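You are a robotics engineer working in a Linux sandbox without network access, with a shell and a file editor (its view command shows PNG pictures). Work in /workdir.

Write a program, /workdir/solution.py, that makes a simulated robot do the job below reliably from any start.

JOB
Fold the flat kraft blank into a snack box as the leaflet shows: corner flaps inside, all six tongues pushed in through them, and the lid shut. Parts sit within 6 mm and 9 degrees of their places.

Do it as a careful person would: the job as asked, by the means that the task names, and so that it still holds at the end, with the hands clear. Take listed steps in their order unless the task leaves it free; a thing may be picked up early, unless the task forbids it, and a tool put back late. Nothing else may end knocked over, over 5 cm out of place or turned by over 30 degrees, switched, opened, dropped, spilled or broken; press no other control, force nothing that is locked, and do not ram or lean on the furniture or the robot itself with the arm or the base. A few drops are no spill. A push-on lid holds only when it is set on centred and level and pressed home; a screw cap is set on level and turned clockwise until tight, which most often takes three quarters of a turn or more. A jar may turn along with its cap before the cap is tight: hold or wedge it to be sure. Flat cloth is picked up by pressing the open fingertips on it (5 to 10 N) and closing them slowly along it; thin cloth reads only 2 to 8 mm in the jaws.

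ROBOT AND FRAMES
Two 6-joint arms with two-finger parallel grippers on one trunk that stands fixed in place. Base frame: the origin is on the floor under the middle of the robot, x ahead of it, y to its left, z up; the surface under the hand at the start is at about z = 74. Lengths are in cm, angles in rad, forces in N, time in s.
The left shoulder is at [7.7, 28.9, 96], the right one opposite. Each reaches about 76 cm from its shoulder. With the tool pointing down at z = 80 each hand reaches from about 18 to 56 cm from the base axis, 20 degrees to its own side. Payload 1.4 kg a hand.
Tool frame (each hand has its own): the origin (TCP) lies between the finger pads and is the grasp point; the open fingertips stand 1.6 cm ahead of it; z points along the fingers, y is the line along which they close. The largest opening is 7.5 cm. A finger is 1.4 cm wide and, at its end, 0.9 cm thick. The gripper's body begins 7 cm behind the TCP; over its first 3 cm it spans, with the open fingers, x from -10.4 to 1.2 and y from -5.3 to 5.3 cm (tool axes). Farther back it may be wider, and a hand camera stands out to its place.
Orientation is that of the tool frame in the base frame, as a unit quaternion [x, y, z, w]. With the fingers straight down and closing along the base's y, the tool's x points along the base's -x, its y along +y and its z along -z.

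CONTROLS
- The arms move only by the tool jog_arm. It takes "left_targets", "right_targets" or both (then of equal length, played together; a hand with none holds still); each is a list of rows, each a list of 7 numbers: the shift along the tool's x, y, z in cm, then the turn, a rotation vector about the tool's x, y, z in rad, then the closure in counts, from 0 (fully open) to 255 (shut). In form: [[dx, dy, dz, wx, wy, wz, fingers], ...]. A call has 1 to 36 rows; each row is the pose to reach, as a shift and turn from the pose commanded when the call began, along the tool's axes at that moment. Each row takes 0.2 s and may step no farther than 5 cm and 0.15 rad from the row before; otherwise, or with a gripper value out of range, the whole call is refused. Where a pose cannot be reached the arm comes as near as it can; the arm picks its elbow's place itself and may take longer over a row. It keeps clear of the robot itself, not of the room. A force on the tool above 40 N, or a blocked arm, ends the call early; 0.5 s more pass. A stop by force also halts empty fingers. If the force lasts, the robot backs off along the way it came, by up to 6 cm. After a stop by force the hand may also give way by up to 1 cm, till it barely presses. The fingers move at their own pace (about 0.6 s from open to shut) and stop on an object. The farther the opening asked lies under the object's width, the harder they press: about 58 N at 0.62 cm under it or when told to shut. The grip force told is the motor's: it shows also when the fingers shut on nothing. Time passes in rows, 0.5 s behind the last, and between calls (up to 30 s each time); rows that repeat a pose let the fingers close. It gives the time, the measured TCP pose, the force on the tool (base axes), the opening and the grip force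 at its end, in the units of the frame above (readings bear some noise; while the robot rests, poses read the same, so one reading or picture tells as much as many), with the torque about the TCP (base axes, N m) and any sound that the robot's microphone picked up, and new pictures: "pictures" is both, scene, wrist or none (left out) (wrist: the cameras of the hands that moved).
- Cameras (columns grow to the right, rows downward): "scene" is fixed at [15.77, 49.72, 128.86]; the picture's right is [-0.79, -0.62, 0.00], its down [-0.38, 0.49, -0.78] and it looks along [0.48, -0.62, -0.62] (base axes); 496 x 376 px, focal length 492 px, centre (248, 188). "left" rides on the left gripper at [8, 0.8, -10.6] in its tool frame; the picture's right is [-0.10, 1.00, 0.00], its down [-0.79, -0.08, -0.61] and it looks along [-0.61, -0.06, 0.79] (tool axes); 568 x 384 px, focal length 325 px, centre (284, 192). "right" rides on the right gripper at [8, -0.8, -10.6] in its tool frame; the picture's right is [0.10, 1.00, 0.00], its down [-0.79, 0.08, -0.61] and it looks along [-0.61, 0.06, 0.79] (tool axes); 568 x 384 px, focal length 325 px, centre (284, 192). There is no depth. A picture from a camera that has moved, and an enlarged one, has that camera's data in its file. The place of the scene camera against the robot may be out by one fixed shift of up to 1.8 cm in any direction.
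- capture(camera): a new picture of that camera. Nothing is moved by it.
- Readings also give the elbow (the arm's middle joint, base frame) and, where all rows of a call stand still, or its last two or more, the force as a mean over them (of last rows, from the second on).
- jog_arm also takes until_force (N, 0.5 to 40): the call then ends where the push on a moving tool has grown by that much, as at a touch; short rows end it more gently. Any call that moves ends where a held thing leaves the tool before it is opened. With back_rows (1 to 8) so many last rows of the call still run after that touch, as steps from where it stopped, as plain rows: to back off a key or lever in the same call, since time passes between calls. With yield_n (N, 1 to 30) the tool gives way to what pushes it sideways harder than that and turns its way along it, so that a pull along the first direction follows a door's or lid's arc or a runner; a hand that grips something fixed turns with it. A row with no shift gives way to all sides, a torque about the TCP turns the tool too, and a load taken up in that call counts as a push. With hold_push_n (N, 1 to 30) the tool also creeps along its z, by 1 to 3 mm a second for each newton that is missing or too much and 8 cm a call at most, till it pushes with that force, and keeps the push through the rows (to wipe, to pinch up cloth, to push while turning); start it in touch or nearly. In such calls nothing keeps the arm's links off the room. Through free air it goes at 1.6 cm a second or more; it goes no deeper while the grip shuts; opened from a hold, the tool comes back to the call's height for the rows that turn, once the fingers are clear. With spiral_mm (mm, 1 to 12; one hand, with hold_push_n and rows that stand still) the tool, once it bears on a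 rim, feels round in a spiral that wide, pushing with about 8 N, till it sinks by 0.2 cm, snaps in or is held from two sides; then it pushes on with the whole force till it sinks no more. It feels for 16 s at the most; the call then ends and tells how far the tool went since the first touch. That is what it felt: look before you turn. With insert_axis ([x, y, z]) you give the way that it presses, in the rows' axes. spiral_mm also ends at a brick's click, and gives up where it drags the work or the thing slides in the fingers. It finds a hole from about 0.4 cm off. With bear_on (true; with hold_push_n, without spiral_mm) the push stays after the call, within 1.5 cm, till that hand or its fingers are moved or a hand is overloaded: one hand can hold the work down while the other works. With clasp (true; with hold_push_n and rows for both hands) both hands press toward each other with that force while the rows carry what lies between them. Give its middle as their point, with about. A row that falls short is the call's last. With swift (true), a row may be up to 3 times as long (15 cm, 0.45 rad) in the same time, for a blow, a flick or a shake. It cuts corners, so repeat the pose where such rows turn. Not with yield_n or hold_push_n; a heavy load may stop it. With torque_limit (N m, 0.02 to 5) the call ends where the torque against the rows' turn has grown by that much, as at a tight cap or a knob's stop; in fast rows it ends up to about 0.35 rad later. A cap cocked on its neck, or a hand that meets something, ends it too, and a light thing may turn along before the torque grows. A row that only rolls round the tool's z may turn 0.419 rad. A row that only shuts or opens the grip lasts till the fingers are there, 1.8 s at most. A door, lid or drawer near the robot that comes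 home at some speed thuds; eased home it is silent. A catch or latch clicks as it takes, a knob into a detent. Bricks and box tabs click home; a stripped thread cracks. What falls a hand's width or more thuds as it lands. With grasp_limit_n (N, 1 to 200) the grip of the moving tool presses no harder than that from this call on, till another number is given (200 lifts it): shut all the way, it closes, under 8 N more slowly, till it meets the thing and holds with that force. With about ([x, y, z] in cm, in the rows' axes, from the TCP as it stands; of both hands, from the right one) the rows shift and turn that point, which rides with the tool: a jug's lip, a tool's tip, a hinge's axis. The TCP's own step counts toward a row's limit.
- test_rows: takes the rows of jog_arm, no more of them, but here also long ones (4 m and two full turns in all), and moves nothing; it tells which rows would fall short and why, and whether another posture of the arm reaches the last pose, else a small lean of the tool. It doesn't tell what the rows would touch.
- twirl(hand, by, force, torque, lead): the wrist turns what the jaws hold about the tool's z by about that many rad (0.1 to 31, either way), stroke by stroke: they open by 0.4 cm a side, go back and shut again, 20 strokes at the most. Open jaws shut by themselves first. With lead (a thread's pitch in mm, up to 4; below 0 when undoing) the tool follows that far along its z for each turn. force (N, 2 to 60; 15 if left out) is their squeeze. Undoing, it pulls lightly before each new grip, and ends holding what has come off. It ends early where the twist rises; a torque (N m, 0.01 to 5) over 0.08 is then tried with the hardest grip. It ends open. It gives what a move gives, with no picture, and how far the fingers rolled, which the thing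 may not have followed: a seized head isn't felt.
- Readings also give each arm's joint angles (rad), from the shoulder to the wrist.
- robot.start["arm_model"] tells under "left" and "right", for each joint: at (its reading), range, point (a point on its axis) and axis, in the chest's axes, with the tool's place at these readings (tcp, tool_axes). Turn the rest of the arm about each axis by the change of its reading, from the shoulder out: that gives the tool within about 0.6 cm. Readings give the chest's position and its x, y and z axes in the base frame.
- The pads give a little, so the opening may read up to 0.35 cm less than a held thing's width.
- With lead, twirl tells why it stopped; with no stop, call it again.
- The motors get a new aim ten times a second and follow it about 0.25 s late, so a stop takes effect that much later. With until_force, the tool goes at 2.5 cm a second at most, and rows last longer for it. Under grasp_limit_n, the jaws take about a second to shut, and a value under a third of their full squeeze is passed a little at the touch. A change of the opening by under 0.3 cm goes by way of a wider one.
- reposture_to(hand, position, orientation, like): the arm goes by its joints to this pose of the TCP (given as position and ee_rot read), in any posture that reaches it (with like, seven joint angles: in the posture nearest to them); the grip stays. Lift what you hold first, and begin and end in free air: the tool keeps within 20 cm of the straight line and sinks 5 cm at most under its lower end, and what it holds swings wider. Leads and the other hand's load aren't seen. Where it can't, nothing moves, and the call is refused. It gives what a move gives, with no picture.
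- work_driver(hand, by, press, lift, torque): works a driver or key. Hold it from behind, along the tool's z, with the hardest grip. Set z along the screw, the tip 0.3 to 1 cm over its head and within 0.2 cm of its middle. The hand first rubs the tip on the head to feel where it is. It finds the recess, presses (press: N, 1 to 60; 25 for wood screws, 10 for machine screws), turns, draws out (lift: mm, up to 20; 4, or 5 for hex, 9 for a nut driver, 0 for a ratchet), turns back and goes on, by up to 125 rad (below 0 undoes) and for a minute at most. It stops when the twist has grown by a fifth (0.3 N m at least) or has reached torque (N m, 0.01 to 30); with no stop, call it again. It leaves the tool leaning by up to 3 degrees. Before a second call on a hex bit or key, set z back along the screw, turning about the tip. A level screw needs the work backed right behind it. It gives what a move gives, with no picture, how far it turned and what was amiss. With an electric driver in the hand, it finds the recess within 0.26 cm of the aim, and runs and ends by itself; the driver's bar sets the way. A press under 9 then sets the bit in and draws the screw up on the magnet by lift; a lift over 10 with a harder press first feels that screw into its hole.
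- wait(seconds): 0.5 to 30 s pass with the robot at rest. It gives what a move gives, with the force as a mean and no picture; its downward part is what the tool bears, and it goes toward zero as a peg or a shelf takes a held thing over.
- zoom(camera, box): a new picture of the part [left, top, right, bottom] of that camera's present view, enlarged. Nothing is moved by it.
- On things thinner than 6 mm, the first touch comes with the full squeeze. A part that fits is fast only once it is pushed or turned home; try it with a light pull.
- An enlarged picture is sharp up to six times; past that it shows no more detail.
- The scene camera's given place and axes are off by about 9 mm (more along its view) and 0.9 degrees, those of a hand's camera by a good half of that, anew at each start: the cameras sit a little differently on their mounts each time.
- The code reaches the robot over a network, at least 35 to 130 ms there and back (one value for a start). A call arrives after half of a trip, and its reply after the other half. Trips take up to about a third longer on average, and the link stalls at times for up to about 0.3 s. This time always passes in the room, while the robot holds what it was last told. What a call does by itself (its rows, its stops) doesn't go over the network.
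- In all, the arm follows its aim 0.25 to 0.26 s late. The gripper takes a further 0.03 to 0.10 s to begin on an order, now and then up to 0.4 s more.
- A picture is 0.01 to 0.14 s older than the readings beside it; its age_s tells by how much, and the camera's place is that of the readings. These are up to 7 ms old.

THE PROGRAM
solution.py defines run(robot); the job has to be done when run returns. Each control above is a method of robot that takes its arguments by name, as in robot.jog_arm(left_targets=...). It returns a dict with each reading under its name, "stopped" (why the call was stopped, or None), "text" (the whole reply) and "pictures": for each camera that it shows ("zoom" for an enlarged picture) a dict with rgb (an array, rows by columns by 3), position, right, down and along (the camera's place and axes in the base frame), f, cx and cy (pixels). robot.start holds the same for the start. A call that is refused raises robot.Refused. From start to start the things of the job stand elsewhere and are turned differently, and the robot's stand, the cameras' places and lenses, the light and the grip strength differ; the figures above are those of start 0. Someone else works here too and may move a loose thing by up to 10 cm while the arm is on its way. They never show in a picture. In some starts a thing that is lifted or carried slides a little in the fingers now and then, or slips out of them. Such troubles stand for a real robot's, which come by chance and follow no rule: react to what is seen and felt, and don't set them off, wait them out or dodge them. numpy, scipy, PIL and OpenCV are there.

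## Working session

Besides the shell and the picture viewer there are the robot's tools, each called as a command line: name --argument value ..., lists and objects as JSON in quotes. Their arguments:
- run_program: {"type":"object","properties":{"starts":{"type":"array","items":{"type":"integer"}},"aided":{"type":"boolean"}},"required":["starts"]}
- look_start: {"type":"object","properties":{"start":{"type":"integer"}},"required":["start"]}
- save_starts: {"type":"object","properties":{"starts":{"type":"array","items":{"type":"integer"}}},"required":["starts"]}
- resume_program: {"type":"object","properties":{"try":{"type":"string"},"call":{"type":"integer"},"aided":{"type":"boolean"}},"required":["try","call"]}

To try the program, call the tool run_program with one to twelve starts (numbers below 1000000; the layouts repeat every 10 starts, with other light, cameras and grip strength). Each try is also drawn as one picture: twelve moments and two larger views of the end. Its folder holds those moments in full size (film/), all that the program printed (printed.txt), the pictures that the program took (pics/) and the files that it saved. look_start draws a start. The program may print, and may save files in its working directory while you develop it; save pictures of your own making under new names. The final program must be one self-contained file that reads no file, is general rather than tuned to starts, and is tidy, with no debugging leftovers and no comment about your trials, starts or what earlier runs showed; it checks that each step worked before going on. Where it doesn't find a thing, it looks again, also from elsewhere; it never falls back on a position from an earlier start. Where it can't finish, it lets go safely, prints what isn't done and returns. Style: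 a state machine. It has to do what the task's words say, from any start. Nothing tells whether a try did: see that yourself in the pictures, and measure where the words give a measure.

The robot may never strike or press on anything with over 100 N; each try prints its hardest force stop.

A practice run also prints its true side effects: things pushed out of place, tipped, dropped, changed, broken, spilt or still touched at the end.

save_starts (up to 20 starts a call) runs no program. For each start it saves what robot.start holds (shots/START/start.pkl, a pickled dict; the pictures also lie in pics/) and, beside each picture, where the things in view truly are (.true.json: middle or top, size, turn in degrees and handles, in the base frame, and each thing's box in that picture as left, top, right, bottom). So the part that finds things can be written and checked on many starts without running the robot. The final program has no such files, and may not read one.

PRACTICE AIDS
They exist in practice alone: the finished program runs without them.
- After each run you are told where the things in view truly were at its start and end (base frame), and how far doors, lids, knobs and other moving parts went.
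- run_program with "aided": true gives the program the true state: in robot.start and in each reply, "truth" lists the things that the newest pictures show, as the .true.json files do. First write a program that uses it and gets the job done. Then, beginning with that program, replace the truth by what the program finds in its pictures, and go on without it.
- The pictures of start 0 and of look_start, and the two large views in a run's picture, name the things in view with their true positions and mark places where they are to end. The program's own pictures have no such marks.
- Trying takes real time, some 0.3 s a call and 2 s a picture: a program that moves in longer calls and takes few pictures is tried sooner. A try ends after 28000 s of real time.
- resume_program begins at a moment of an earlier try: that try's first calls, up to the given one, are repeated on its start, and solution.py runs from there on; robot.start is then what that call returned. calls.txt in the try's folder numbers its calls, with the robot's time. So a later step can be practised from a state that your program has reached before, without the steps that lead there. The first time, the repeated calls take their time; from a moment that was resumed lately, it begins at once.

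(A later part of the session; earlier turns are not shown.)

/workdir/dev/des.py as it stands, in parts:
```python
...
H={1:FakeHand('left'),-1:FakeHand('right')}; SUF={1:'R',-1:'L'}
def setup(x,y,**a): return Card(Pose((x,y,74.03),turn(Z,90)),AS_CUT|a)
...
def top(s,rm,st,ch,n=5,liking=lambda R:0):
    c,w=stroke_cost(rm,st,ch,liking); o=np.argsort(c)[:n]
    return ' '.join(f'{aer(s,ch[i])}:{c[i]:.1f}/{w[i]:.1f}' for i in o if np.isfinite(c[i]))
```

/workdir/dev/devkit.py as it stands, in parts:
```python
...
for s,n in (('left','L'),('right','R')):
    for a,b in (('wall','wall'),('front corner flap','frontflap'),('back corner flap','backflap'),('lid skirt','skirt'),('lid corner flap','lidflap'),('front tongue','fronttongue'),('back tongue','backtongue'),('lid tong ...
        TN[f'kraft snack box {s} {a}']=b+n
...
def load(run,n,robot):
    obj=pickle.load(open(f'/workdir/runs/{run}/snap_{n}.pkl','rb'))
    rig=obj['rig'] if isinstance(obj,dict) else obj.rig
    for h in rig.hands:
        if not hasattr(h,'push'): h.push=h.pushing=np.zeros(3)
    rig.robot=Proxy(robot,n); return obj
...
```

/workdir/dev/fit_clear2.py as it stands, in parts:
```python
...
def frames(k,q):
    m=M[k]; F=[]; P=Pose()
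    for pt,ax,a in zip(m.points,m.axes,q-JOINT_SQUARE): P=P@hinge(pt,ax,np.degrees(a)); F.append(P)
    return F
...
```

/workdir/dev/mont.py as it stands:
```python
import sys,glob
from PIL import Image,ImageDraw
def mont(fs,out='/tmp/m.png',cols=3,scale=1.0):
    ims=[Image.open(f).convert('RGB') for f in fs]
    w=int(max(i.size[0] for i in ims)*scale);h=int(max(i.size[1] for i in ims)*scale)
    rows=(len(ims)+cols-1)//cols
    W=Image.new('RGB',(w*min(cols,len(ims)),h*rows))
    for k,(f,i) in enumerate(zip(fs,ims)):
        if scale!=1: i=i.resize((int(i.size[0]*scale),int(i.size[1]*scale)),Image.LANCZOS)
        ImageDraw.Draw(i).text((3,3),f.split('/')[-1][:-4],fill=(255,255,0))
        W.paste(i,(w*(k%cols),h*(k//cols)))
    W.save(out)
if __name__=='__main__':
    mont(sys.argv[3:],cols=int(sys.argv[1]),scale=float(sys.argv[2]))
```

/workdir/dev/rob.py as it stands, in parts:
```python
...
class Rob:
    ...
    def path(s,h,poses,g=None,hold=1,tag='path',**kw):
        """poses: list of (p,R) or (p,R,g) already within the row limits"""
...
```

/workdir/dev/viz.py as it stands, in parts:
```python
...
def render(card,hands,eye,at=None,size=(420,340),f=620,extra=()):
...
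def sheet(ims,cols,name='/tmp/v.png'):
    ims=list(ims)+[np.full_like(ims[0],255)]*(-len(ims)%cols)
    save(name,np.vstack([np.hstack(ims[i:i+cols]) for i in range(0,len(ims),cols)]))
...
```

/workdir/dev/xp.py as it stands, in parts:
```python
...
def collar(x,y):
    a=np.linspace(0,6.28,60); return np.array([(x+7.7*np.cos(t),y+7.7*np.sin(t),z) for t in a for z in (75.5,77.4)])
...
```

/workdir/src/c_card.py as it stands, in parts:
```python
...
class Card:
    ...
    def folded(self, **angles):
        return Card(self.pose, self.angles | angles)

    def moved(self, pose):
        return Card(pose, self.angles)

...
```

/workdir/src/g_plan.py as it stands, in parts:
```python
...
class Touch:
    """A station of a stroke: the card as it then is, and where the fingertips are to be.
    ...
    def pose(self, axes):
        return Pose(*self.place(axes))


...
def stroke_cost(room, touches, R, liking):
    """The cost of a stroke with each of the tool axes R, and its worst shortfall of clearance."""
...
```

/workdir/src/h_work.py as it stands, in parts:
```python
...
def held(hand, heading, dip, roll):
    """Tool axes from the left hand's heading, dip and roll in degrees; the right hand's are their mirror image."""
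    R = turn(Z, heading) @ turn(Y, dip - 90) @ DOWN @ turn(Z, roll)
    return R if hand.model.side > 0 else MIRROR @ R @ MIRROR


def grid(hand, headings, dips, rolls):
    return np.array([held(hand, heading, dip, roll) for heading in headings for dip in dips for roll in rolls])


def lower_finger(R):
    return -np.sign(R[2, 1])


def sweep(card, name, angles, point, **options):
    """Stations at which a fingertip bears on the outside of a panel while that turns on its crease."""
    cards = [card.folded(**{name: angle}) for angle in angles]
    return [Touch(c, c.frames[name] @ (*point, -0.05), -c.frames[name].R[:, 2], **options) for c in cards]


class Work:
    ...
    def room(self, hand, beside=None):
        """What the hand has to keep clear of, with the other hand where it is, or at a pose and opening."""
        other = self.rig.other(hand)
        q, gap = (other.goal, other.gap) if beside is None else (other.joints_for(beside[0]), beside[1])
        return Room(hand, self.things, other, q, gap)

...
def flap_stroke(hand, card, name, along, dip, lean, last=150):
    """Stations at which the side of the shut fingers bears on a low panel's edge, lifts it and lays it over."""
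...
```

```bash
cd /workdir; cat dev/des.py; cat dev/exp_place.py; ls shots | head -30; cat > /tmp/t.py <<'E'
import sys,json,glob; sys.path.insert(0,'/workdir/dev')
for s in range(10):
    T={}
    for f in glob.glob(f'/workdir/shots/{s}/pics/*.true.json')+glob.glob(f'/workdir/shots/{s+10}/pics/*.true.json'):
        d=json.load(open(f)); d=d if isinstance(d,list) else d.get('things',d)
        for t in d:
            if not t['name'].startswith('kraft snack box '): T[t['name']]=t
    print(s,[(k,t.get('centre'),t.get('size'),t.get('yaw')) for k,t in T.items() if t.get('centre') and abs(t['centre'][1])<42])
E
python3 /tmp/t.py
```

```text
import sys; sys.path.insert(0,'/workdir/dev')
from xp import *
M=np.diag([1.,-1,1])
def held(s,az,el,roll):
    R=turn(Z,az)@turn(Y,el-90)@DOWN@turn(Z,roll)
    return R if s>0 else M@R@M
def aer(s,R):
    R=R if s>0 else M@R@M; z=R[:,2]; az=np.degrees(np.arctan2(z[1],z[0])); el=np.degrees(np.arcsin(-z[2])); r=held(1,az,el,0).T@R
    return tuple(int(round(v)) for v in (az,el,np.degrees(np.arctan2(r[1,0],r[0,0]))))
def grid(s,azs,els,rolls): return np.array([held(s,a,e,r) for a in azs for e in els for r in rolls])
H={1:FakeHand('left'),-1:FakeHand('right')}; SUF={1:'R',-1:'L'}
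def setup(x,y,**a): return Card(Pose((x,y,74.03),turn(Z,90)),AS_CUT|a)
def room(s,things,other=None,gap=0):
    if other is None: return Room(H[s],things)
    return Room(H[s],things,H[-s],H[-s].model.joints_for(other),gap)
def top(s,rm,st,ch,n=5,liking=lambda R:0):
    c,w=stroke_cost(rm,st,ch,liking); o=np.argsort(c)[:n]
    return ' '.join(f'{aer(s,ch[i])}:{c[i]:.1f}/{w[i]:.1f}' for i in o if np.isfinite(c[i]))
import sys
sys.path.insert(0,'/workdir/dev')
from xp import *
from h_work import carry,glide,on_panel,pinch_axes,slip_under
def place(w,goal):
    c=w.card; rig=w.rig; L,R=rig.hands; path=glide(c.pose,goal,19); best=None
    for h,name,along in ((R,'wallL',0),(L,'wallR',0),(R,'front',-4),(R,'front',0),(R,'front',4)):
        room=w.room(h,(w.parked(rig.other(h)),0)); up=c.folded(**{name:50}); pt=on_panel(name,along,1.0)
        ch=pinch_axes(name,(-30,-15,0,15,30)); st=[carry(up.moved(P),name,pt,gap=ONE_FINGER) for P in path]
        cost=np.maximum.accumulate([stroke_cost(room,[t],ch,lambda R:0)[0] for t in st[::2]])
        for k,A in enumerate(ch):
            n=np.sum(cost[:,k]<1)
            if n<2: continue
            Rw=st[0].ride@A; un=slip_under(c,name,along,lower_finger(Rw))
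            cu=stroke_cost(room,un,Rw[None],lambda R:0)[0][0]
            score=cu+cost[n-1,k]-n+.02*abs((k//2-2)*15)
            if best is None or score<best[0]: best=score,h,name,pt,A,Rw,un,st[:2*n-1]
    score,h,name,pt,A,Rw,un,st=best; o=rig.other(h); print('take',h.name,name,pt,aer(h.model.side,Rw),len(st),score)
    G=ONE_FINGER; arc=sweep(c,name,(22,30,38),pt,gap=G,finger=lower_finger(Rw))
    pin=Touch(c,c.pose@(-.2*pt[0],3,.03),Z)
    B=w.choose(o,[pin],grid(o,range(-90,1,15),(45,55,65),range(-120,121,30)),beside=(st[0].pose(A),G))
    w.pin(o,pin,B,8)
    w.go(h,un[0].pose(Rw),G); w.follow(h,un[1:2],Rw,rest=1); rig.settle(h); w.follow(h,un[2:]+arc,Rw,.6); w.follow(h,st[:1],A,.6,1)
    rig.grip(h,SHUT,grasp_limit_n=25); shot(w); print('held',w.look(name,update=False),h.opening)
    w.unpin(o); w.park(o); w.follow(h,st[1:],A,1.5,1); shot(w); print('carried',w.look(name,update=False))
    rig.grip(h,G); rig.move(h,h.target.backed(3).shifted(-0*Z)); w.card=c.moved(w.card.pose); print('let go',w.look(name))
def flap(w,h,name,wall,L,yy,py):
    o=w.rig.other(h); s=h.model.side; n=name+suf(h); c=w.card; C=c.pose; flat=c.folded(**{wall:0}); G=ONE_FINGER
    pin=Touch(flat,C@(-s*1,py,0.03),Z)
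    f=lower_finger(held(h,-90,45,-90))
    under=[Touch(c,C@(s*(L+1.2),yy,2.5),Z,G,f),Touch(c,C@(s*(L+1.2),yy,0.05),Z,G,f),Touch(c,C@(s*(L-.6),yy,0.05),Z,G,f,without=(n,))]
    arc=sweep(flat,n,range(15,151,15),(s*(L-.8),yy),gap=G,finger=f)
    A=w.choose(h,under+arc[::2],grid(h,(-80,-70,-60),(45,),(-90,)),beside=(w.parked(o),0))
    B=w.choose(o,[pin],grid(o,range(-90,1,15),(45,55,65),range(-120,121,30)),beside=(arc[-1].pose(A),G))
    w.go(h,under[0].pose(A),G); w.follow(h,under[1:2],A,rest=1); w.rig.settle(h); w.follow(h,under[2:],A,.5)
    w.pin(o,pin,B); print('pinned',w.look(wall,n,'wall'+suf(h),update=False),w.where(h)); shot(w)
    w.follow(h,arc,A,rest=1); w.rig.settle(h); print('over',w.look(wall,n,'wall'+suf(h),cams=('scene',h.name),update=False),h.felt()); shot(w); w.rig.call('wait',seconds=4)
    w.follow(h,arc[-2:3:-1],A); w.card=c.folded(**{n:87}); w.rig.move(h,h.target.backed(3)); w.unpin(o); print('rest',w.look(wall,n,'wall'+suf(h),cams=('scene',h.name)))
def run(robot):
    o=start('008_start7',70,robot); rig=o['rig']; L,R=rig.hands
    w=W_(rig,o['cal'].card,collar(43.5,-30)); print(w.look(),w.card.pose.p); off=w.card.pose.p[:2]-(44.6,-4.2)
    w.park(R); goal=Pose((43,0,74.03),turn(Z,90))
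    for _ in range(3):
        if w.card.pose.gap(goal)[1]<.1: break
        place(w,goal); w.park(R); w.look(); w.adopt(off)
    w.go(L,Pose((44,12,88),held(L,-45,70,0))); w.go(R,Pose((44,-12,88),held(R,-45,70,0))); w.locate([L,R],2); w.off=off
    snap(dict(rig=rig,w=w),rig)
    for h in (L,R): flap(w,h,'frontflap','front',12.27,-10.3,-8.5); w.locate([L,R])
    snap(dict(rig=rig,w=w),rig)
0
1
10
11
12
13
14
15
16
17
18
19
2
3
4
5
6
7
8
9
0 [('kraft snack box', [52.2, -5.7, 74.0], [13.8, 11.4, 0.1], 25.0), ('large gold collar', [43.5, -30.0, 75.7], [15.3, 15.3, 3.4], -90.0)]
1 [('kraft snack box', [54.8, -3.7, 74.0], [13.8, 11.4, 0.1], 19.0), ('large gold collar', [53.5, -25.0, 75.7], [15.3, 15.3, 3.4], -90.0)]
2 [('kraft snack box', [55.7, -0.2, 74.0], [13.8, 11.4, 0.1], 23.0), ('large gold collar', [53.5, -25.0, 75.7], [15.3, 15.3, 3.4], -90.0)]
3 [('kraft snack box', [48.0, 4.8, 74.0], [13.8, 11.4, 0.1], 7.0), ('large gold collar', [43.5, -20.0, 75.7], [15.3, 15.3, 3.4], -90.0)]
4 [('kraft snack box', [54.1, -5.1, 74.0], [13.8, 11.4, 0.1], 41.0), ('large gold collar', [53.5, -30.0, 75.7], [15.3, 15.3, 3.4], -90.0)]
5 [('kraft snack box', [50.4, -12.8, 74.0], [13.8, 11.4, 0.1], 2.0), ('large gold collar', [48.5, -35.0, 75.7], [15.3, 15.3, 3.4], -90.0)]
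6 [('kraft snack box', [52.7, -11.2, 74.0], [13.8, 11.4, 0.1], 24.0), ('large gold collar', [48.5, -35.0, 75.7], [15.3, 15.3, 3.4], -90.0)]
7 [('kraft snack box', [44.6, -4.2, 74.0], [13.8, 11.4, 0.1], -1.0), ('large gold collar', [43.5, -30.0, 75.7], [15.3, 15.3, 3.4], -90.0)]
8 [('kraft snack box', [51.2, -1.0, 74.0], [13.8, 11.4, 0.1], 6.0), ('large gold collar', [48.5, -25.0, 75.7], [15.3, 15.3, 3.4], -90.0)]
9 [('kraft snack box', [45.8, -3.4, 74.0], [13.8, 11.4, 0.1], -21.0), ('large gold collar', [43.5, -25.0, 75.7], [15.3, 15.3, 3.4], -90.0), ('small gold collar', [61.0, -27.5, 75.5], [12.3, 12.3, 3.0], -90.0)]
```

```bash
cd /workdir; python3 dev/mont.py 4 0.9 $(for s in 0 1 2 3 4 5 6 7 8 9; do ls shots/$s/pics/*scene.png; done)
```

```text
(no output)
```

View /tmp/m.png

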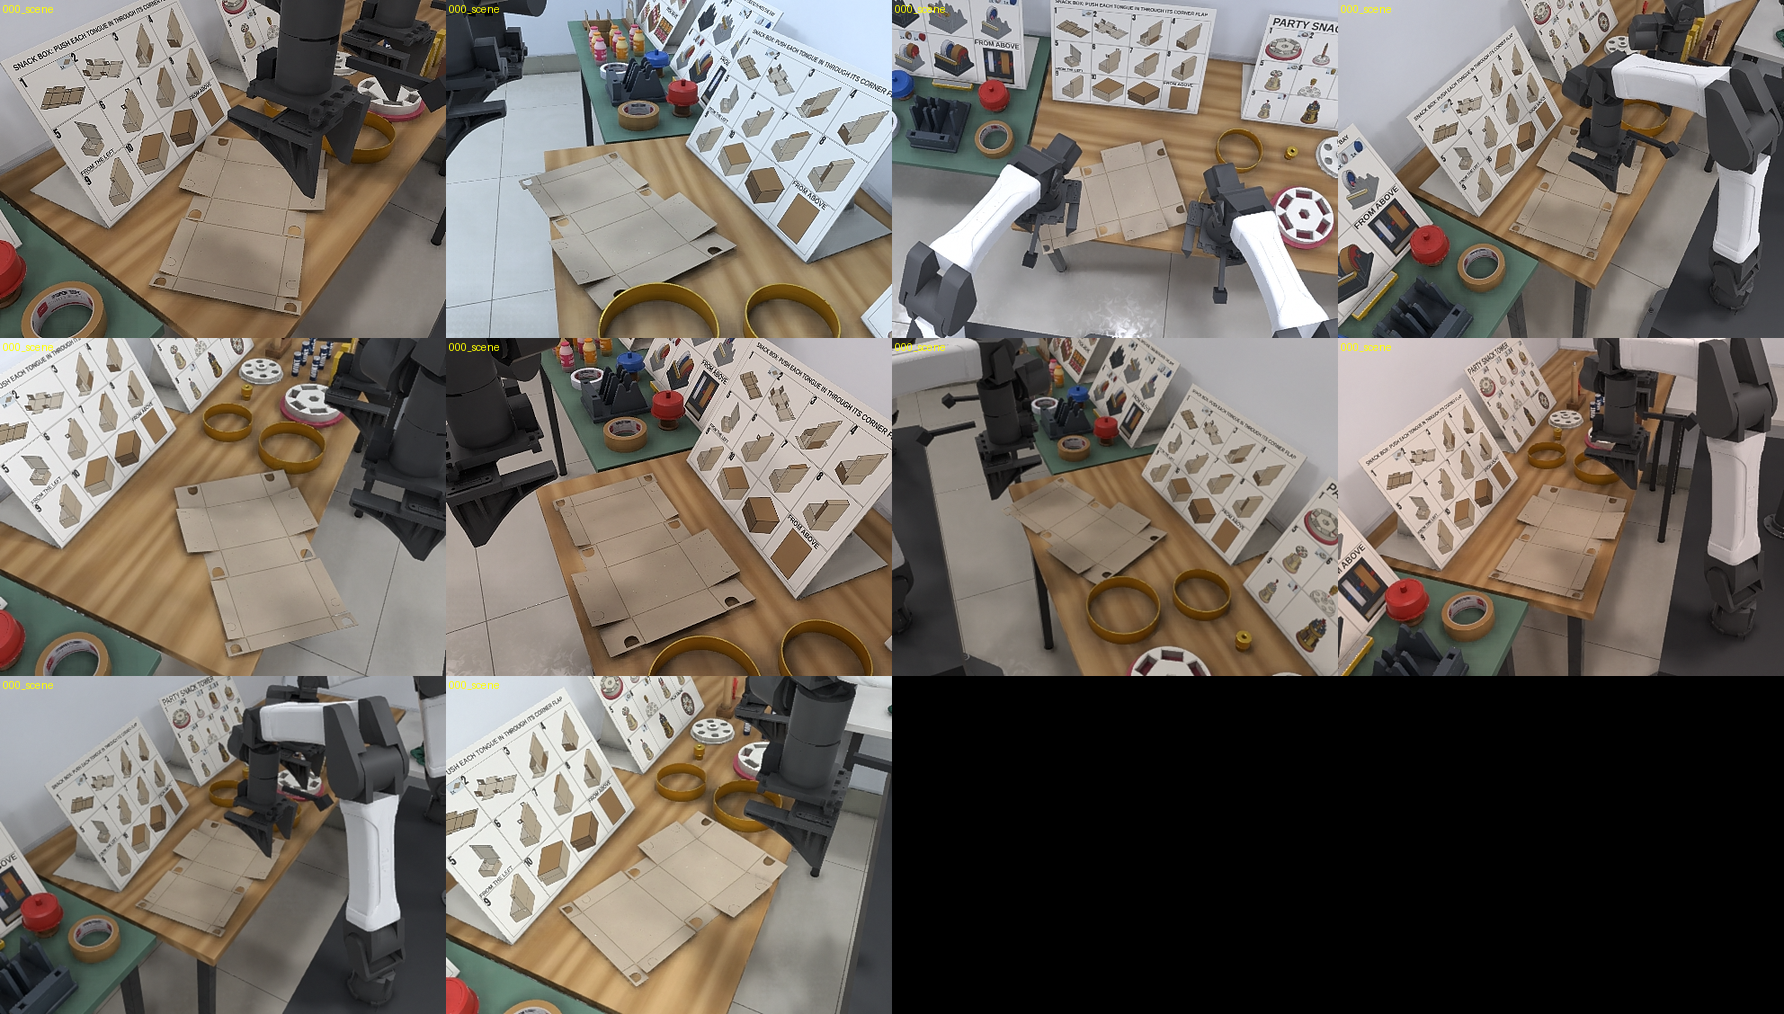

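```bash
cd /workdir; cat > /tmp/t.py <<'E'
from sys import path; path.insert(0,'/workdir/dev')
from des import *
from h_work import flap_stroke,on_panel,sweep
I3=np.eye(3); G=2.5
def tipped(c,a):
    "floor rotated up about the back crease by a"
    k=c.folded(back=a); return k.moved(c.frames['back']@k.frames['back'].inv()@c.pose)
for x,y in ((42,0),(42,-3),(42,9),(47,-3),(47,5),(52,0),(52,5)):
    th=collar(x+1.5,y-30); print('==',x,y)
    c=setup(x,y,frontflapL=88,frontflapR=88,front=8)
    for s in (1,-1):
        h=H[s]; rm=room(s,th); n=SUF[s]; out=[]
        for name,k in (('frontflap',setup(x,y,front=0)),('backflap',c),('wall',c.folded(backflapL=88,backflapR=88))):
            r=[]
            for dip in (40,50,60,70,80):
                for lean in (30,45):
                    st=flap_stroke(h,k,name+n,0,dip,lean,150 if name!='wall' else 120); cost,worst=stroke_cost(rm,st[0]+st[2][::2],I3[None],lambda R:0); r.append((round(cost[0],1),dip,lean))
            out.append(f'{name} {min(r)}')
        print(n,' '.join(out).replace('np.float64',''))
        k=c.folded(backflapL=88,backflapR=88,wallL=68,wallR=68)
        for yy in (-3.9,3.9):
            def st(a,d):
                kk=k.folded(**{'wall'+n:a}); return Touch(kk,kk.frames['wall'+n]@(s*11.7,yy,d),None,G,-1*s*0+FF,without=('wall'+n,'frontflap'+n))
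            FF=lower_finger(held(s,-90,20,-90))
            print('  poke',yy,top(s,rm,[st(68,-1.5),st(90,0),st(122,1.2)],grid(s,(-90,-80,-70),(10,15,20),(-90,)),9))
E
python3 /tmp/t.py
```

```text
== 42 0
R frontflap ((-0.3), 80, 30) backflap ((-0.2), 70, 30) wall ((-0.3), 50, 30)
  poke -3.9 (-90, 20, -90):-0.3/-1.8 (-70, 15, -90):-0.3/-1.1 (-80, 20, -90):-0.3/-1.8 (-80, 15, -90):-0.3/-1.1 (-70, 20, -90):-0.3/-1.8 (-90, 15, -90):-0.3/-1.1 (-80, 10, -90):-0.1/-0.3 (-90, 10, -90):0.2/-0.3 (-70, 10, -90):0.7/0.2
  poke 3.9 (-90, 20, -90):-0.2/-0.6 (-90, 15, -90):-0.1/-0.6 (-80, 20, -90):-0.0/-0.0 (-80, 15, -90):0.1/0.0 (-90, 10, -90):0.2/-0.3 (-70, 20, -90):1.6/0.5 (-80, 10, -90):2.4/0.7 (-70, 15, -90):3.8/1.1
L frontflap ((-0.3), 80, 30) backflap ((-0.2), 70, 30) wall ((-0.3), 50, 30)
  poke -3.9 (-80, 20, -90):0.5/0.1 (-90, 20, -90):0.7/0.2 (-70, 20, -90):1.0/0.3 (-80, 10, -90):3.0/0.9 (-90, 10, -90):3.2/0.9 (-80, 15, -90):4.1/1.3 (-90, 15, -90):4.2/1.3 (-70, 15, -90):4.4/1.3 (-70, 10, -90):4.7/1.4
  poke 3.9 (-90, 20, -90):1.0/0.3 (-80, 20, -90):2.1/0.6 (-70, 20, -90):3.0/0.9 (-90, 10, -90):3.8/1.1 (-90, 15, -90):4.2/1.3 (-80, 15, -90):4.9/1.5 (-70, 15, -90):5.9/1.8 (-80, 10, -90):7.1/2.2
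== 42 -3
R frontflap ((-0.3), 80, 30) backflap ((-0.2), 70, 30) wall ((-0.3), 50, 30)
  poke -3.9 (-90, 15, -90):-0.3/-1.1 (-90, 20, -90):-0.3/-1.8 (-80, 20, -90):-0.3/-1.8 (-80, 15, -90):-0.3/-1.1 (-70, 15, -90):-0.3/-1.1 (-70, 20, -90):-0.3/-1.8 (-80, 10, -90):-0.1/-0.3 (-90, 10, -90):0.1/-0.3 (-70, 10, -90):1.0/0.3
  poke 3.9 (-90, 20, -90):-0.2/-0.6 (-90, 15, -90):-0.2/-0.6 (-80, 20, -90):-0.0/-0.0 (-90, 10, -90):0.1/-0.3 (-80, 15, -90):0.1/0.0 (-70, 20, -90):1.6/0.5 (-80, 10, -90):3.7/1.1 (-70, 15, -90):4.3/1.3
L frontflap ((-0.3), 80, 30) backflap ((-0.2), 70, 30) wall ((-0.3), 50, 30)
  poke -3.9 (-80, 20, -90):0.5/0.1 (-90, 20, -90):0.7/0.2 (-70, 20, -90):1.0/0.3 (-80, 10, -90):3.1/0.9 (-90, 10, -90):3.3/0.9 (-80, 15, -90):4.1/1.3 (-90, 15, -90):4.2/1.3 (-70, 15, -90):4.4/1.3 (-70, 10, -90):4.7/1.4
  poke 3.9 (-90, 20, -90):1.0/0.3 (-80, 20, -90):2.1/0.6 (-70, 20, -90):3.0/0.9 (-90, 15, -90):4.2/1.3 (-80, 15, -90):4.9/1.5 (-70, 15, -90):5.8/1.8 (-90, 10, -90):6.8/2.0 (-80, 10, -90):7.3/2.2
== 42 9
R frontflap ((-0.3), 80, 30) backflap ((-0.2), 70, 30) wall ((-0.3), 50, 30)
  poke -3.9 (-90, 20, -90):-0.3/-1.8 (-80, 20, -90):-0.3/-1.8 (-70, 15, -90):-0.3/-1.1 (-70, 20, -90):-0.3/-1.8 (-80, 15, -90):-0.2/-1.1 (-90, 15, -90):0.0/-0.1 (-70, 10, -90):0.1/-0.3 (-80, 10, -90):0.2/-0.3
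  poke 3.9 (-90, 20, -90):-0.2/-0.6 (-80, 20, -90):-0.0/-0.0 (-80, 15, -90):0.2/0.0 (-80, 10, -90):0.4/0.0 (-90, 15, -90):1.4/0.4 (-70, 20, -90):1.6/0.5 (-70, 15, -90):2.1/0.7 (-70, 10, -90):4.2/1.2
L frontflap ((-0.2), 60, 30) backflap ((-0.2), 70, 30) wall ((-0.3), 50, 30)
  poke -3.9 (-80, 20, -90):0.5/0.1 (-90, 20, -90):0.7/0.2 (-70, 20, -90):1.0/0.3 (-80, 10, -90):2.9/0.9 (-90, 10, -90):2.9/0.9 (-90, 15, -90):4.1/1.3 (-80, 15, -90):4.1/1.3 (-70, 15, -90):4.4/1.3 (-70, 10, -90):4.7/1.4
  poke 3.9 (-90, 20, -90):1.0/0.3 (-80, 20, -90):2.1/0.6 (-70, 20, -90):3.0/0.9 (-90, 10, -90):3.5/1.1 (-90, 15, -90):4.1/1.3 (-80, 15, -90):4.9/1.5 (-70, 15, -90):5.9/1.8 (-80, 10, -90):7.2/2.2
== 47 -3
R frontflap ((-0.2), 60, 30) backflap ((-0.2), 60, 30) wall ((-0.3), 50, 30)
  poke -3.9 (-90, 15, -90):-0.3/-1.1 (-90, 20, -90):-0.3/-1.8 (-80, 20, -90):-0.3/-1.8 (-80, 15, -90):-0.3/-1.1 (-70, 15, -90):-0.3/-1.1 (-70, 20, -90):-0.3/-1.8 (-70, 10, -90):-0.1/-0.3 (-80, 10, -90):-0.1/-0.3 (-90, 10, -90):0.2/-0.3
  poke 3.9 (-90, 20, -90):-0.2/-0.6 (-90, 15, -90):-0.2/-0.6 (-80, 20, -90):-0.0/-0.0 (-80, 10, -90):0.1/0.0 (-80, 15, -90):0.1/0.0 (-90, 10, -90):0.1/-0.3 (-70, 20, -90):1.6/0.5 (-70, 15, -90):2.1/0.7 (-70, 10, -90):4.6/1.3
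L frontflap ((-0.2), 60, 30) backflap ((-0.2), 60, 30) wall ((-0.3), 50, 30)
  poke -3.9 (-80, 20, -90):0.5/0.1 (-90, 20, -90):0.7/0.2 (-70, 20, -90):1.0/0.3 (-80, 10, -90):3.1/0.9 (-90, 10, -90):3.3/0.9 (-80, 15, -90):4.1/1.3 (-90, 15, -90):4.2/1.3 (-70, 15, -90):4.4/1.3 (-70, 10, -90):4.7/1.4
  poke 3.9 (-90, 20, -90):1.0/0.3 (-80, 20, -90):2.1/0.6 (-70, 20, -90):3.0/0.9 (-90, 15, -90):4.2/1.3 (-80, 15, -90):4.9/1.5 (-70, 15, -90):5.8/1.8 (-90, 10, -90):6.5/1.9 (-80, 10, -90):7.3/2.2 (-70, 10, -90):8.5/2.6
== 47 5
R frontflap ((-0.3), 80, 30) backflap ((-0.2), 60, 30) wall ((-0.3), 50, 30)
  poke -3.9 (-90, 20, -90):-0.3/-1.8 (-70, 15, -90):-0.3/-1.1 (-80, 20, -90):-0.3/-1.8 (-80, 15, -90):-0.3/-1.1 (-70, 20, -90):-0.3/-1.8 (-90, 15, -90):-0.2/-1.1 (-70, 10, -90):-0.1/-0.3 (-80, 10, -90):0.2/-0.3 (-90, 10, -90):2.1/0.5
  poke 3.9 (-90, 20, -90):-0.2/-0.6 (-90, 15, -90):-0.1/-0.6 (-80, 20, -90):-0.0/-0.0 (-80, 15, -90):0.1/0.0 (-80, 10, -90):0.4/0.0 (-70, 20, -90):1.6/0.5 (-90, 10, -90):2.0/0.5 (-70, 10, -90):2.1/0.7 (-70, 15, -90):2.1/0.7
L frontflap ((-0.2), 60, 30) backflap ((-0.2), 60, 30) wall ((-0.3), 50, 30)
  poke -3.9 (-80, 20, -90):0.5/0.1 (-90, 20, -90):0.7/0.2 (-70, 20, -90):1.0/0.3 (-80, 10, -90):2.9/0.9 (-90, 10, -90):3.1/0.9 (-90, 15, -90):4.1/1.3 (-80, 15, -90):4.1/1.3 (-70, 15, -90):4.4/1.3 (-70, 10, -90):4.7/1.4
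  poke 3.9 (-90, 20, -90):1.0/0.3 (-80, 20, -90):2.1/0.6 (-70, 20, -90):3.0/0.9 (-90, 10, -90):3.7/1.1 (-90, 15, -90):4.1/1.3 (-80, 15, -90):4.9/1.5 (-70, 15, -90):5.8/1.8 (-80, 10, -90):7.1/2.2 (-70, 10, -90):8.6/2.6
== 52 0
R frontflap ((-0.2), 60, 30) backflap ((-0.2), 60, 30) wall ((-0.3), 50, 30)
  poke -3.9 (-80, 20, -90):-0.3/-1.8 (-70, 15, -90):-0.3/-1.1 (-80, 15, -90):-0.3/-1.1 (-70, 20, -90):-0.3/-1.8 (-70, 10, -90):-0.1/-0.3 (-80, 10, -90):-0.0/-0.3 (-90, 20, -90):6.1/1.8 (-90, 15, -90):7.5/2.2 (-90, 10, -90):8.1/2.3
  poke 3.9 (-90, 20, -90):-0.2/-0.6 (-90, 15, -90):-0.1/-0.6 (-80, 20, -90):-0.0/-0.0 (-80, 15, -90):0.1/0.0 (-80, 10, -90):0.1/0.0 (-90, 10, -90):0.2/-0.3 (-70, 20, -90):1.6/0.5 (-70, 10, -90):2.1/0.7 (-70, 15, -90):2.1/0.7
L frontflap ((-0.2), 60, 30) backflap ((-0.2), 60, 30) wall ((-0.3), 50, 30)
  poke -3.9 (-80, 20, -90):0.5/0.1 (-70, 20, -90):1.0/0.3 (-80, 10, -90):3.0/0.9 (-80, 15, -90):4.1/1.3 (-70, 15, -90):4.4/1.3 (-70, 10, -90):4.7/1.4 (-90, 20, -90):6.1/1.8 (-90, 15, -90):7.5/2.2 (-90, 10, -90):8.1/2.3
  poke 3.9 (-90, 20, -90):1.0/0.3 (-80, 20, -90):2.1/0.6 (-70, 20, -90):3.0/0.9 (-90, 10, -90):3.8/1.1 (-90, 15, -90):4.2/1.3 (-80, 15, -90):4.9/1.5 (-70, 15, -90):5.8/1.8 (-80, 10, -90):7.2/2.2 (-70, 10, -90):8.5/2.6
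== 52 5
R frontflap ((-0.2), 60, 30) backflap ((-0.2), 60, 30) wall ((-0.3), 50, 30)
  poke -3.9 (-80, 20, -90):-0.3/-1.8 (-70, 15, -90):-0.3/-1.1 (-80, 15, -90):-0.3/-1.1 (-70, 20, -90):-0.3/-1.8 (-70, 10, -90):-0.1/-0.3 (-80, 10, -90):0.1/-0.3
  poke 3.9 (-90, 20, -90):-0.2/-0.6 (-90, 15, -90):-0.1/-0.6 (-80, 20, -90):-0.0/-0.0 (-80, 15, -90):0.1/0.0 (-80, 10, -90):0.4/0.0 (-90, 10, -90):1.2/0.2 (-70, 20, -90):1.6/0.5 (-70, 10, -90):2.1/0.7 (-70, 15, -90):2.1/0.7
L frontflap ((-0.2), 60, 30) backflap ((-0.2), 60, 30) wall ((-0.3), 50, 30)
  poke -3.9 (-80, 20, -90):0.5/0.1 (-70, 20, -90):1.0/0.3 (-90, 20, -90):1.1/0.3 (-80, 10, -90):2.9/0.9 (-90, 10, -90):3.1/0.9 (-90, 15, -90):4.1/1.3 (-80, 15, -90):4.1/1.3 (-70, 15, -90):4.4/1.3 (-70, 10, -90):4.7/1.4
  poke 3.9 (-90, 20, -90):1.0/0.3 (-80, 20, -90):2.1/0.6 (-70, 20, -90):3.0/0.9 (-90, 10, -90):3.7/1.1 (-90, 15, -90):4.1/1.3 (-80, 15, -90):4.9/1.5 (-70, 15, -90):5.8/1.8 (-80, 10, -90):7.1/2.2 (-70, 10, -90):8.5/2.6
```

```bash
cd /workdir; cat > /tmp/t.py <<'E'
from sys import path; path.insert(0,'/workdir/dev')
from des import *
from h_work import flap_stroke,on_panel,sweep
I3=np.eye(3); G=2.5
def tipped(c,a):
    k=c.folded(back=a); return k.moved(c.frames['back']@k.frames['back'].inv()@c.pose)
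ims=[]
for x,y in ((42,0),(47,5),(52,0)):
    th=collar(x+1.5,y-30); print('==',x,y)
    c=setup(x,y,frontflapL=88,frontflapR=88,front=8,backflapL=88,backflapR=88,wallL=68,wallR=68,lid=-10)
    for s in (1,-1):
        h=H[s]; rm=room(s,th); n=SUF[s]
        def hook(a,off=0):
            k=tipped(c,a); F=k.frames['wall'+n]; nr=-k.pose.R[:,1]; return Touch(k,F@(s*12.2,-5.7,0)+nr*off,nr,back=-1.0,without=('wall'+n,))
        st=[hook(0,1)]+[hook(a) for a in (0,25,50,75,92)]
        print(n,'hook',top(s,rm,st,grid(s,range(-110,-49,10),range(10,61,10),range(-120,121,30)),8))
    s=1; A=held(1,-80,30,-90)
    n='R'; st=[hook(a) for a in (0,25,50,75,92)]
    for py in (9,10,11):
      for px in (-3,0):
        pin=[Touch(t.card,c.frames['back']@(px,py,.03),Z) for t in st]
        print('  pin',px,py,top(-1,room(-1,th,st[-1].pose(A)),pin,grid(-1,range(-90,41,15),(30,45,55,65),range(-120,121,30)),5))
    k=tipped(c,92)
    fr=sweep(k,'front',(8,30,50,70,92),(-2,-11),without=('front',))
    print('  front',top(-1,room(-1,th,st[-1].pose(A)),fr,grid(-1,range(-110,1,15),(15,30,45,60,75,90),range(-120,121,30)),8))
    k=k.folded(front=92)
    for pt in ((11.7,0),(10,-4.5)):
        d=sweep(k,'wallR',(60,75,90),pt)
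        print('  door',pt,top(1,room(1,th,fr[-1].pose(held(-1,-60,45,0))),d,grid(1,range(-110,1,15),(15,30,45,60,75,90),range(-120,121,30)),8))
    if x==42:
        ims=[render(t.card,[(t.pose(A),0)],(-35,35,25)) for t in st[::2]]+[render(k,[],(-35,35,25))]
sheet(ims,4)
E
python3 /tmp/t.py
```

```text
== 42 0
R hook (-90, 20, -90):-0.3/-1.4 (-90, 30, -90):-0.3/-1.2 (-90, 40, -90):-0.3/-1.1 (-70, 30, -60):-0.3/-1.2 (-80, 40, -90):-0.3/-1.0 (-70, 30, -90):-0.3/-1.1 (-80, 30, -90):-0.3/-1.2 (-80, 20, -90):-0.3/-1.3
L hook (-90, 30, -90):-0.3/-1.2 (-90, 40, -90):-0.3/-1.1 (-70, 30, -90):-0.3/-1.1 (-70, 30, -60):-0.3/-1.2 (-80, 40, -90):-0.3/-1.0 (-80, 30, -90):-0.3/-1.2 (-100, 40, -120):-0.3/-1.0 (-70, 40, -60):-0.3/-1.0
  pin -3 9 (-30, 65, 60):4.6/1.4 (-15, 55, 60):4.7/1.4 (-15, 45, 30):5.1/1.5 (0, 55, 90):5.9/1.8 (-30, 55, 60):5.9/1.8
  pin 0 9 (-45, 45, 60):3.1/0.9 (-30, 45, 30):3.6/1.1 (-15, 45, 30):4.1/1.2 (-45, 55, 30):4.8/1.5 (-45, 45, 30):4.9/1.5
  pin -3 10 (-30, 65, 60):4.1/1.2 (-15, 55, 60):4.3/1.3 (0, 55, 60):5.6/1.7 (-15, 55, 30):5.8/1.8 (-30, 65, 90):5.8/1.8
  pin 0 10 (-45, 55, 60):4.4/1.3 (-30, 55, 60):4.5/1.4 (-30, 55, 30):4.7/1.4 (-30, 45, 30):5.2/1.6 (-45, 55, 30):5.3/1.6
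  pin -3 11 (-30, 65, 60):3.5/1.1 (-15, 55, 30):4.0/1.2 (-45, 65, 60):4.1/1.3 (0, 55, 60):4.2/1.3 (-30, 65, 90):4.5/1.4
  pin 0 11 (-30, 55, 30):3.3/1.0 (-45, 45, 30):3.6/1.1 (-45, 55, 60):4.0/1.2 (-45, 65, 30):4.1/1.3 (-60, 65, 30):4.6/1.4
  front (0, 90, 125):-0.3/-1.4 (-110, 75, -30):-0.3/-3.4 (0, 90, -55):-0.3/-1.7 (-110, 75, 0):-0.3/-3.0 (-110, 75, 30):-0.3/-2.7 (0, 90, 140):-0.3/-3.4 (-20, 45, 60):-0.3/-3.0 (0, 90, 140):-0.3/-3.4
  door (11.7, 0) (-80, 15, -90):-0.2/-0.6 (-80, 30, -90):-0.2/-0.5 (-95, 15, -90):-0.1/-0.7 (-95, 45, -120):-0.1/-0.4 (-95, 30, -90):-0.1/-0.4 (-80, 30, -60):-0.1/-0.4 (-110, 45, -120):-0.1/-0.4 (-80, 45, -120):-0.1/-0.3
  door (10, -4.5) (-95, 30, -120):-0.2/-0.8 (-95, 30, -30):-0.2/-0.7 (-95, 45, -120):-0.2/-0.7 (-80, 15, -90):-0.2/-0.6 (-80, 15, -60):-0.2/-0.6 (-80, 15, -120):-0.2/-0.6 (-95, 30, -60):-0.2/-0.6 (-95, 30, 0):-0.2/-0.6
== 47 5
R hook (-70, 30, -60):-0.3/-1.2 (-70, 30, -90):-0.3/-1.1 (-60, 20, -90):-0.3/-1.2 (-80, 40, -90):-0.3/-1.0 (-70, 20, -90):-0.3/-1.2 (-80, 20, -90):-0.3/-1.3 (-80, 30, -90):-0.3/-1.2 (-60, 30, -60):-0.3/-1.0
L hook (-70, 30, -60):-0.3/-1.2 (-70, 30, -90):-0.3/-1.1 (-80, 40, -90):-0.3/-1.0 (-90, 30, -90):-0.3/-1.2 (-80, 30, -90):-0.3/-1.2 (-60, 30, -60):-0.3/-1.0 (-70, 40, -60):-0.3/-1.0 (-90, 40, -120):-0.3/-1.0
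  pin -3 9 (-15, 45, 90):-0.1/-0.4 (-30, 45, 90):1.9/0.6 (-15, 55, 90):2.2/0.7 (15, 30, 90):2.4/0.7 (-15, 45, 60):3.1/0.9
  pin 0 9 (-30, 45, 60):1.2/0.4 (-15, 45, 90):1.5/0.5 (-45, 45, 60):3.1/0.9 (-30, 45, 30):3.6/1.1 (0, 30, 90):3.8/1.1
  pin -3 10 (-15, 45, 90):-0.1/-0.4 (0, 45, 60):-0.0/-0.1 (-30, 45, 90):-0.0/-0.1 (-15, 55, 90):0.6/0.2 (-15, 45, 60):0.9/0.3
  pin 0 10 (-15, 45, 90):-0.1/-0.4 (-30, 45, 60):0.3/0.1 (-30, 45, 30):0.7/0.2 (-15, 45, 0):1.7/0.5 (0, 45, 0):2.6/0.8
  pin -3 11 (-15, 55, 90):-0.2/-0.6 (0, 45, 60):-0.1/-0.5 (-15, 45, 60):-0.1/-0.5 (0, 45, 90):-0.1/-0.5 (-30, 55, 90):-0.0/-0.1
  pin 0 11 (-30, 45, 60):-0.1/-0.4 (-30, 45, 30):0.3/0.1 (-15, 55, 90):1.1/0.3 (0, 45, 0):1.1/0.3 (-15, 45, 0):1.1/0.3
  front (-5, 75, 90):-0.3/-2.3 (-110, 60, -30):-0.3/-2.9 (-110, 60, 0):-0.3/-2.1 (-110, 60, 30):-0.3/-1.9 (-5, 30, -30):-0.3/-1.6 (-5, 75, 60):-0.3/-1.8 (-5, 30, 0):-0.3/-1.5 (-5, 75, 0):-0.3/-2.6
  door (11.7, 0) (-80, 30, -90):-0.2/-0.5 (-80, 15, -90):-0.1/-0.6 (-95, 45, -120):-0.1/-0.4 (-95, 30, -90):-0.1/-0.4 (-80, 30, -60):-0.1/-0.4 (-110, 45, -120):-0.1/-0.4 (-65, 30, -90):-0.1/-0.3 (-80, 45, -120):-0.1/-0.3
  door (10, -4.5) (-95, 30, -120):-0.2/-0.8 (-95, 15, -120):-0.2/-0.8 (-95, 30, -30):-0.2/-0.7 (-95, 45, -120):-0.2/-0.7 (-80, 15, -90):-0.2/-0.6 (-80, 15, -60):-0.2/-0.6 (-95, 30, -60):-0.2/-0.6 (-95, 30, 0):-0.2/-0.6
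== 52 0
R hook (-70, 30, -90):-0.3/-1.1 (-70, 30, -60):-0.3/-1.2 (-60, 20, -90):-0.3/-1.2 (-70, 20, -90):-0.3/-1.2 (-50, 20, -90):-0.3/-1.0 (-60, 30, -60):-0.3/-1.0 (-50, 40, -120):-0.3/-1.0 (-60, 40, -120):-0.3/-1.0
L hook (-70, 30, -60):-0.3/-1.2 (-70, 30, -90):-0.3/-1.1 (-60, 30, -60):-0.3/-1.0 (-70, 40, -60):-0.3/-1.0 (-60, 30, -90):-0.3/-0.9 (-70, 40, -90):-0.3/-0.8 (-60, 40, -60):-0.2/-0.8 (-60, 50, -60):-0.2/-0.8
  pin -3 9 (-15, 45, 90):-0.1/-0.4 (-30, 45, 90):1.9/0.6 (-15, 55, 90):2.4/0.7 (15, 30, 90):2.4/0.7 (-30, 30, 90):2.4/0.7
  pin 0 9 (-30, 45, 60):1.2/0.4 (-15, 45, 90):1.5/0.5 (-15, 30, 90):2.4/0.7 (0, 30, 90):2.4/0.7 (-30, 30, 90):2.4/0.7
  pin -3 10 (-15, 45, 90):-0.1/-0.4 (-30, 45, 90):-0.0/-0.1 (0, 45, 60):0.3/0.1 (-15, 55, 90):0.6/0.2 (-15, 45, 60):0.9/0.3
  pin 0 10 (-15, 45, 90):-0.1/-0.4 (-30, 45, 60):0.3/0.1 (-30, 45, 30):0.7/0.2 (0, 45, 0):1.4/0.4 (-15, 45, 0):1.7/0.5
  pin -3 11 (-15, 55, 90):-0.2/-0.6 (0, 45, 60):-0.1/-0.5 (-15, 45, 60):-0.1/-0.5 (-15, 45, 90):-0.1/-0.5 (0, 45, 90):-0.1/-0.5
  pin 0 11 (-15, 45, 90):-0.1/-0.5 (-30, 45, 60):-0.1/-0.4 (-30, 45, 30):0.3/0.1 (-15, 55, 90):1.1/0.3 (-15, 45, 0):1.1/0.3
  front (-65, 60, -90):-0.3/-1.6 (-35, 75, -60):-0.3/-2.4 (-80, 45, -30):-0.3/-1.5 (-80, 45, 0):-0.3/-1.5 (-35, 45, -30):-0.3/-1.0 (-35, 45, 0):-0.3/-1.5 (-35, 45, 30):-0.3/-2.2 (-35, 45, 60):-0.3/-2.0
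  door (11.7, 0) (-80, 15, -90):-0.2/-0.6 (-80, 30, -90):-0.2/-0.5 (-95, 15, -90):-0.1/-0.7 (-95, 45, -120):-0.1/-0.4 (-95, 30, -90):-0.1/-0.4 (-80, 30, -60):-0.1/-0.4 (-110, 45, -120):-0.1/-0.4 (-65, 30, -90):-0.1/-0.3
  door (10, -4.5) (-95, 30, -120):-0.2/-0.8 (-95, 30, -30):-0.2/-0.7 (-95, 45, -120):-0.2/-0.7 (-80, 15, -90):-0.2/-0.6 (-80, 15, -60):-0.2/-0.6 (-80, 15, -120):-0.2/-0.6 (-95, 30, -60):-0.2/-0.6 (-95, 30, 0):-0.2/-0.6
```

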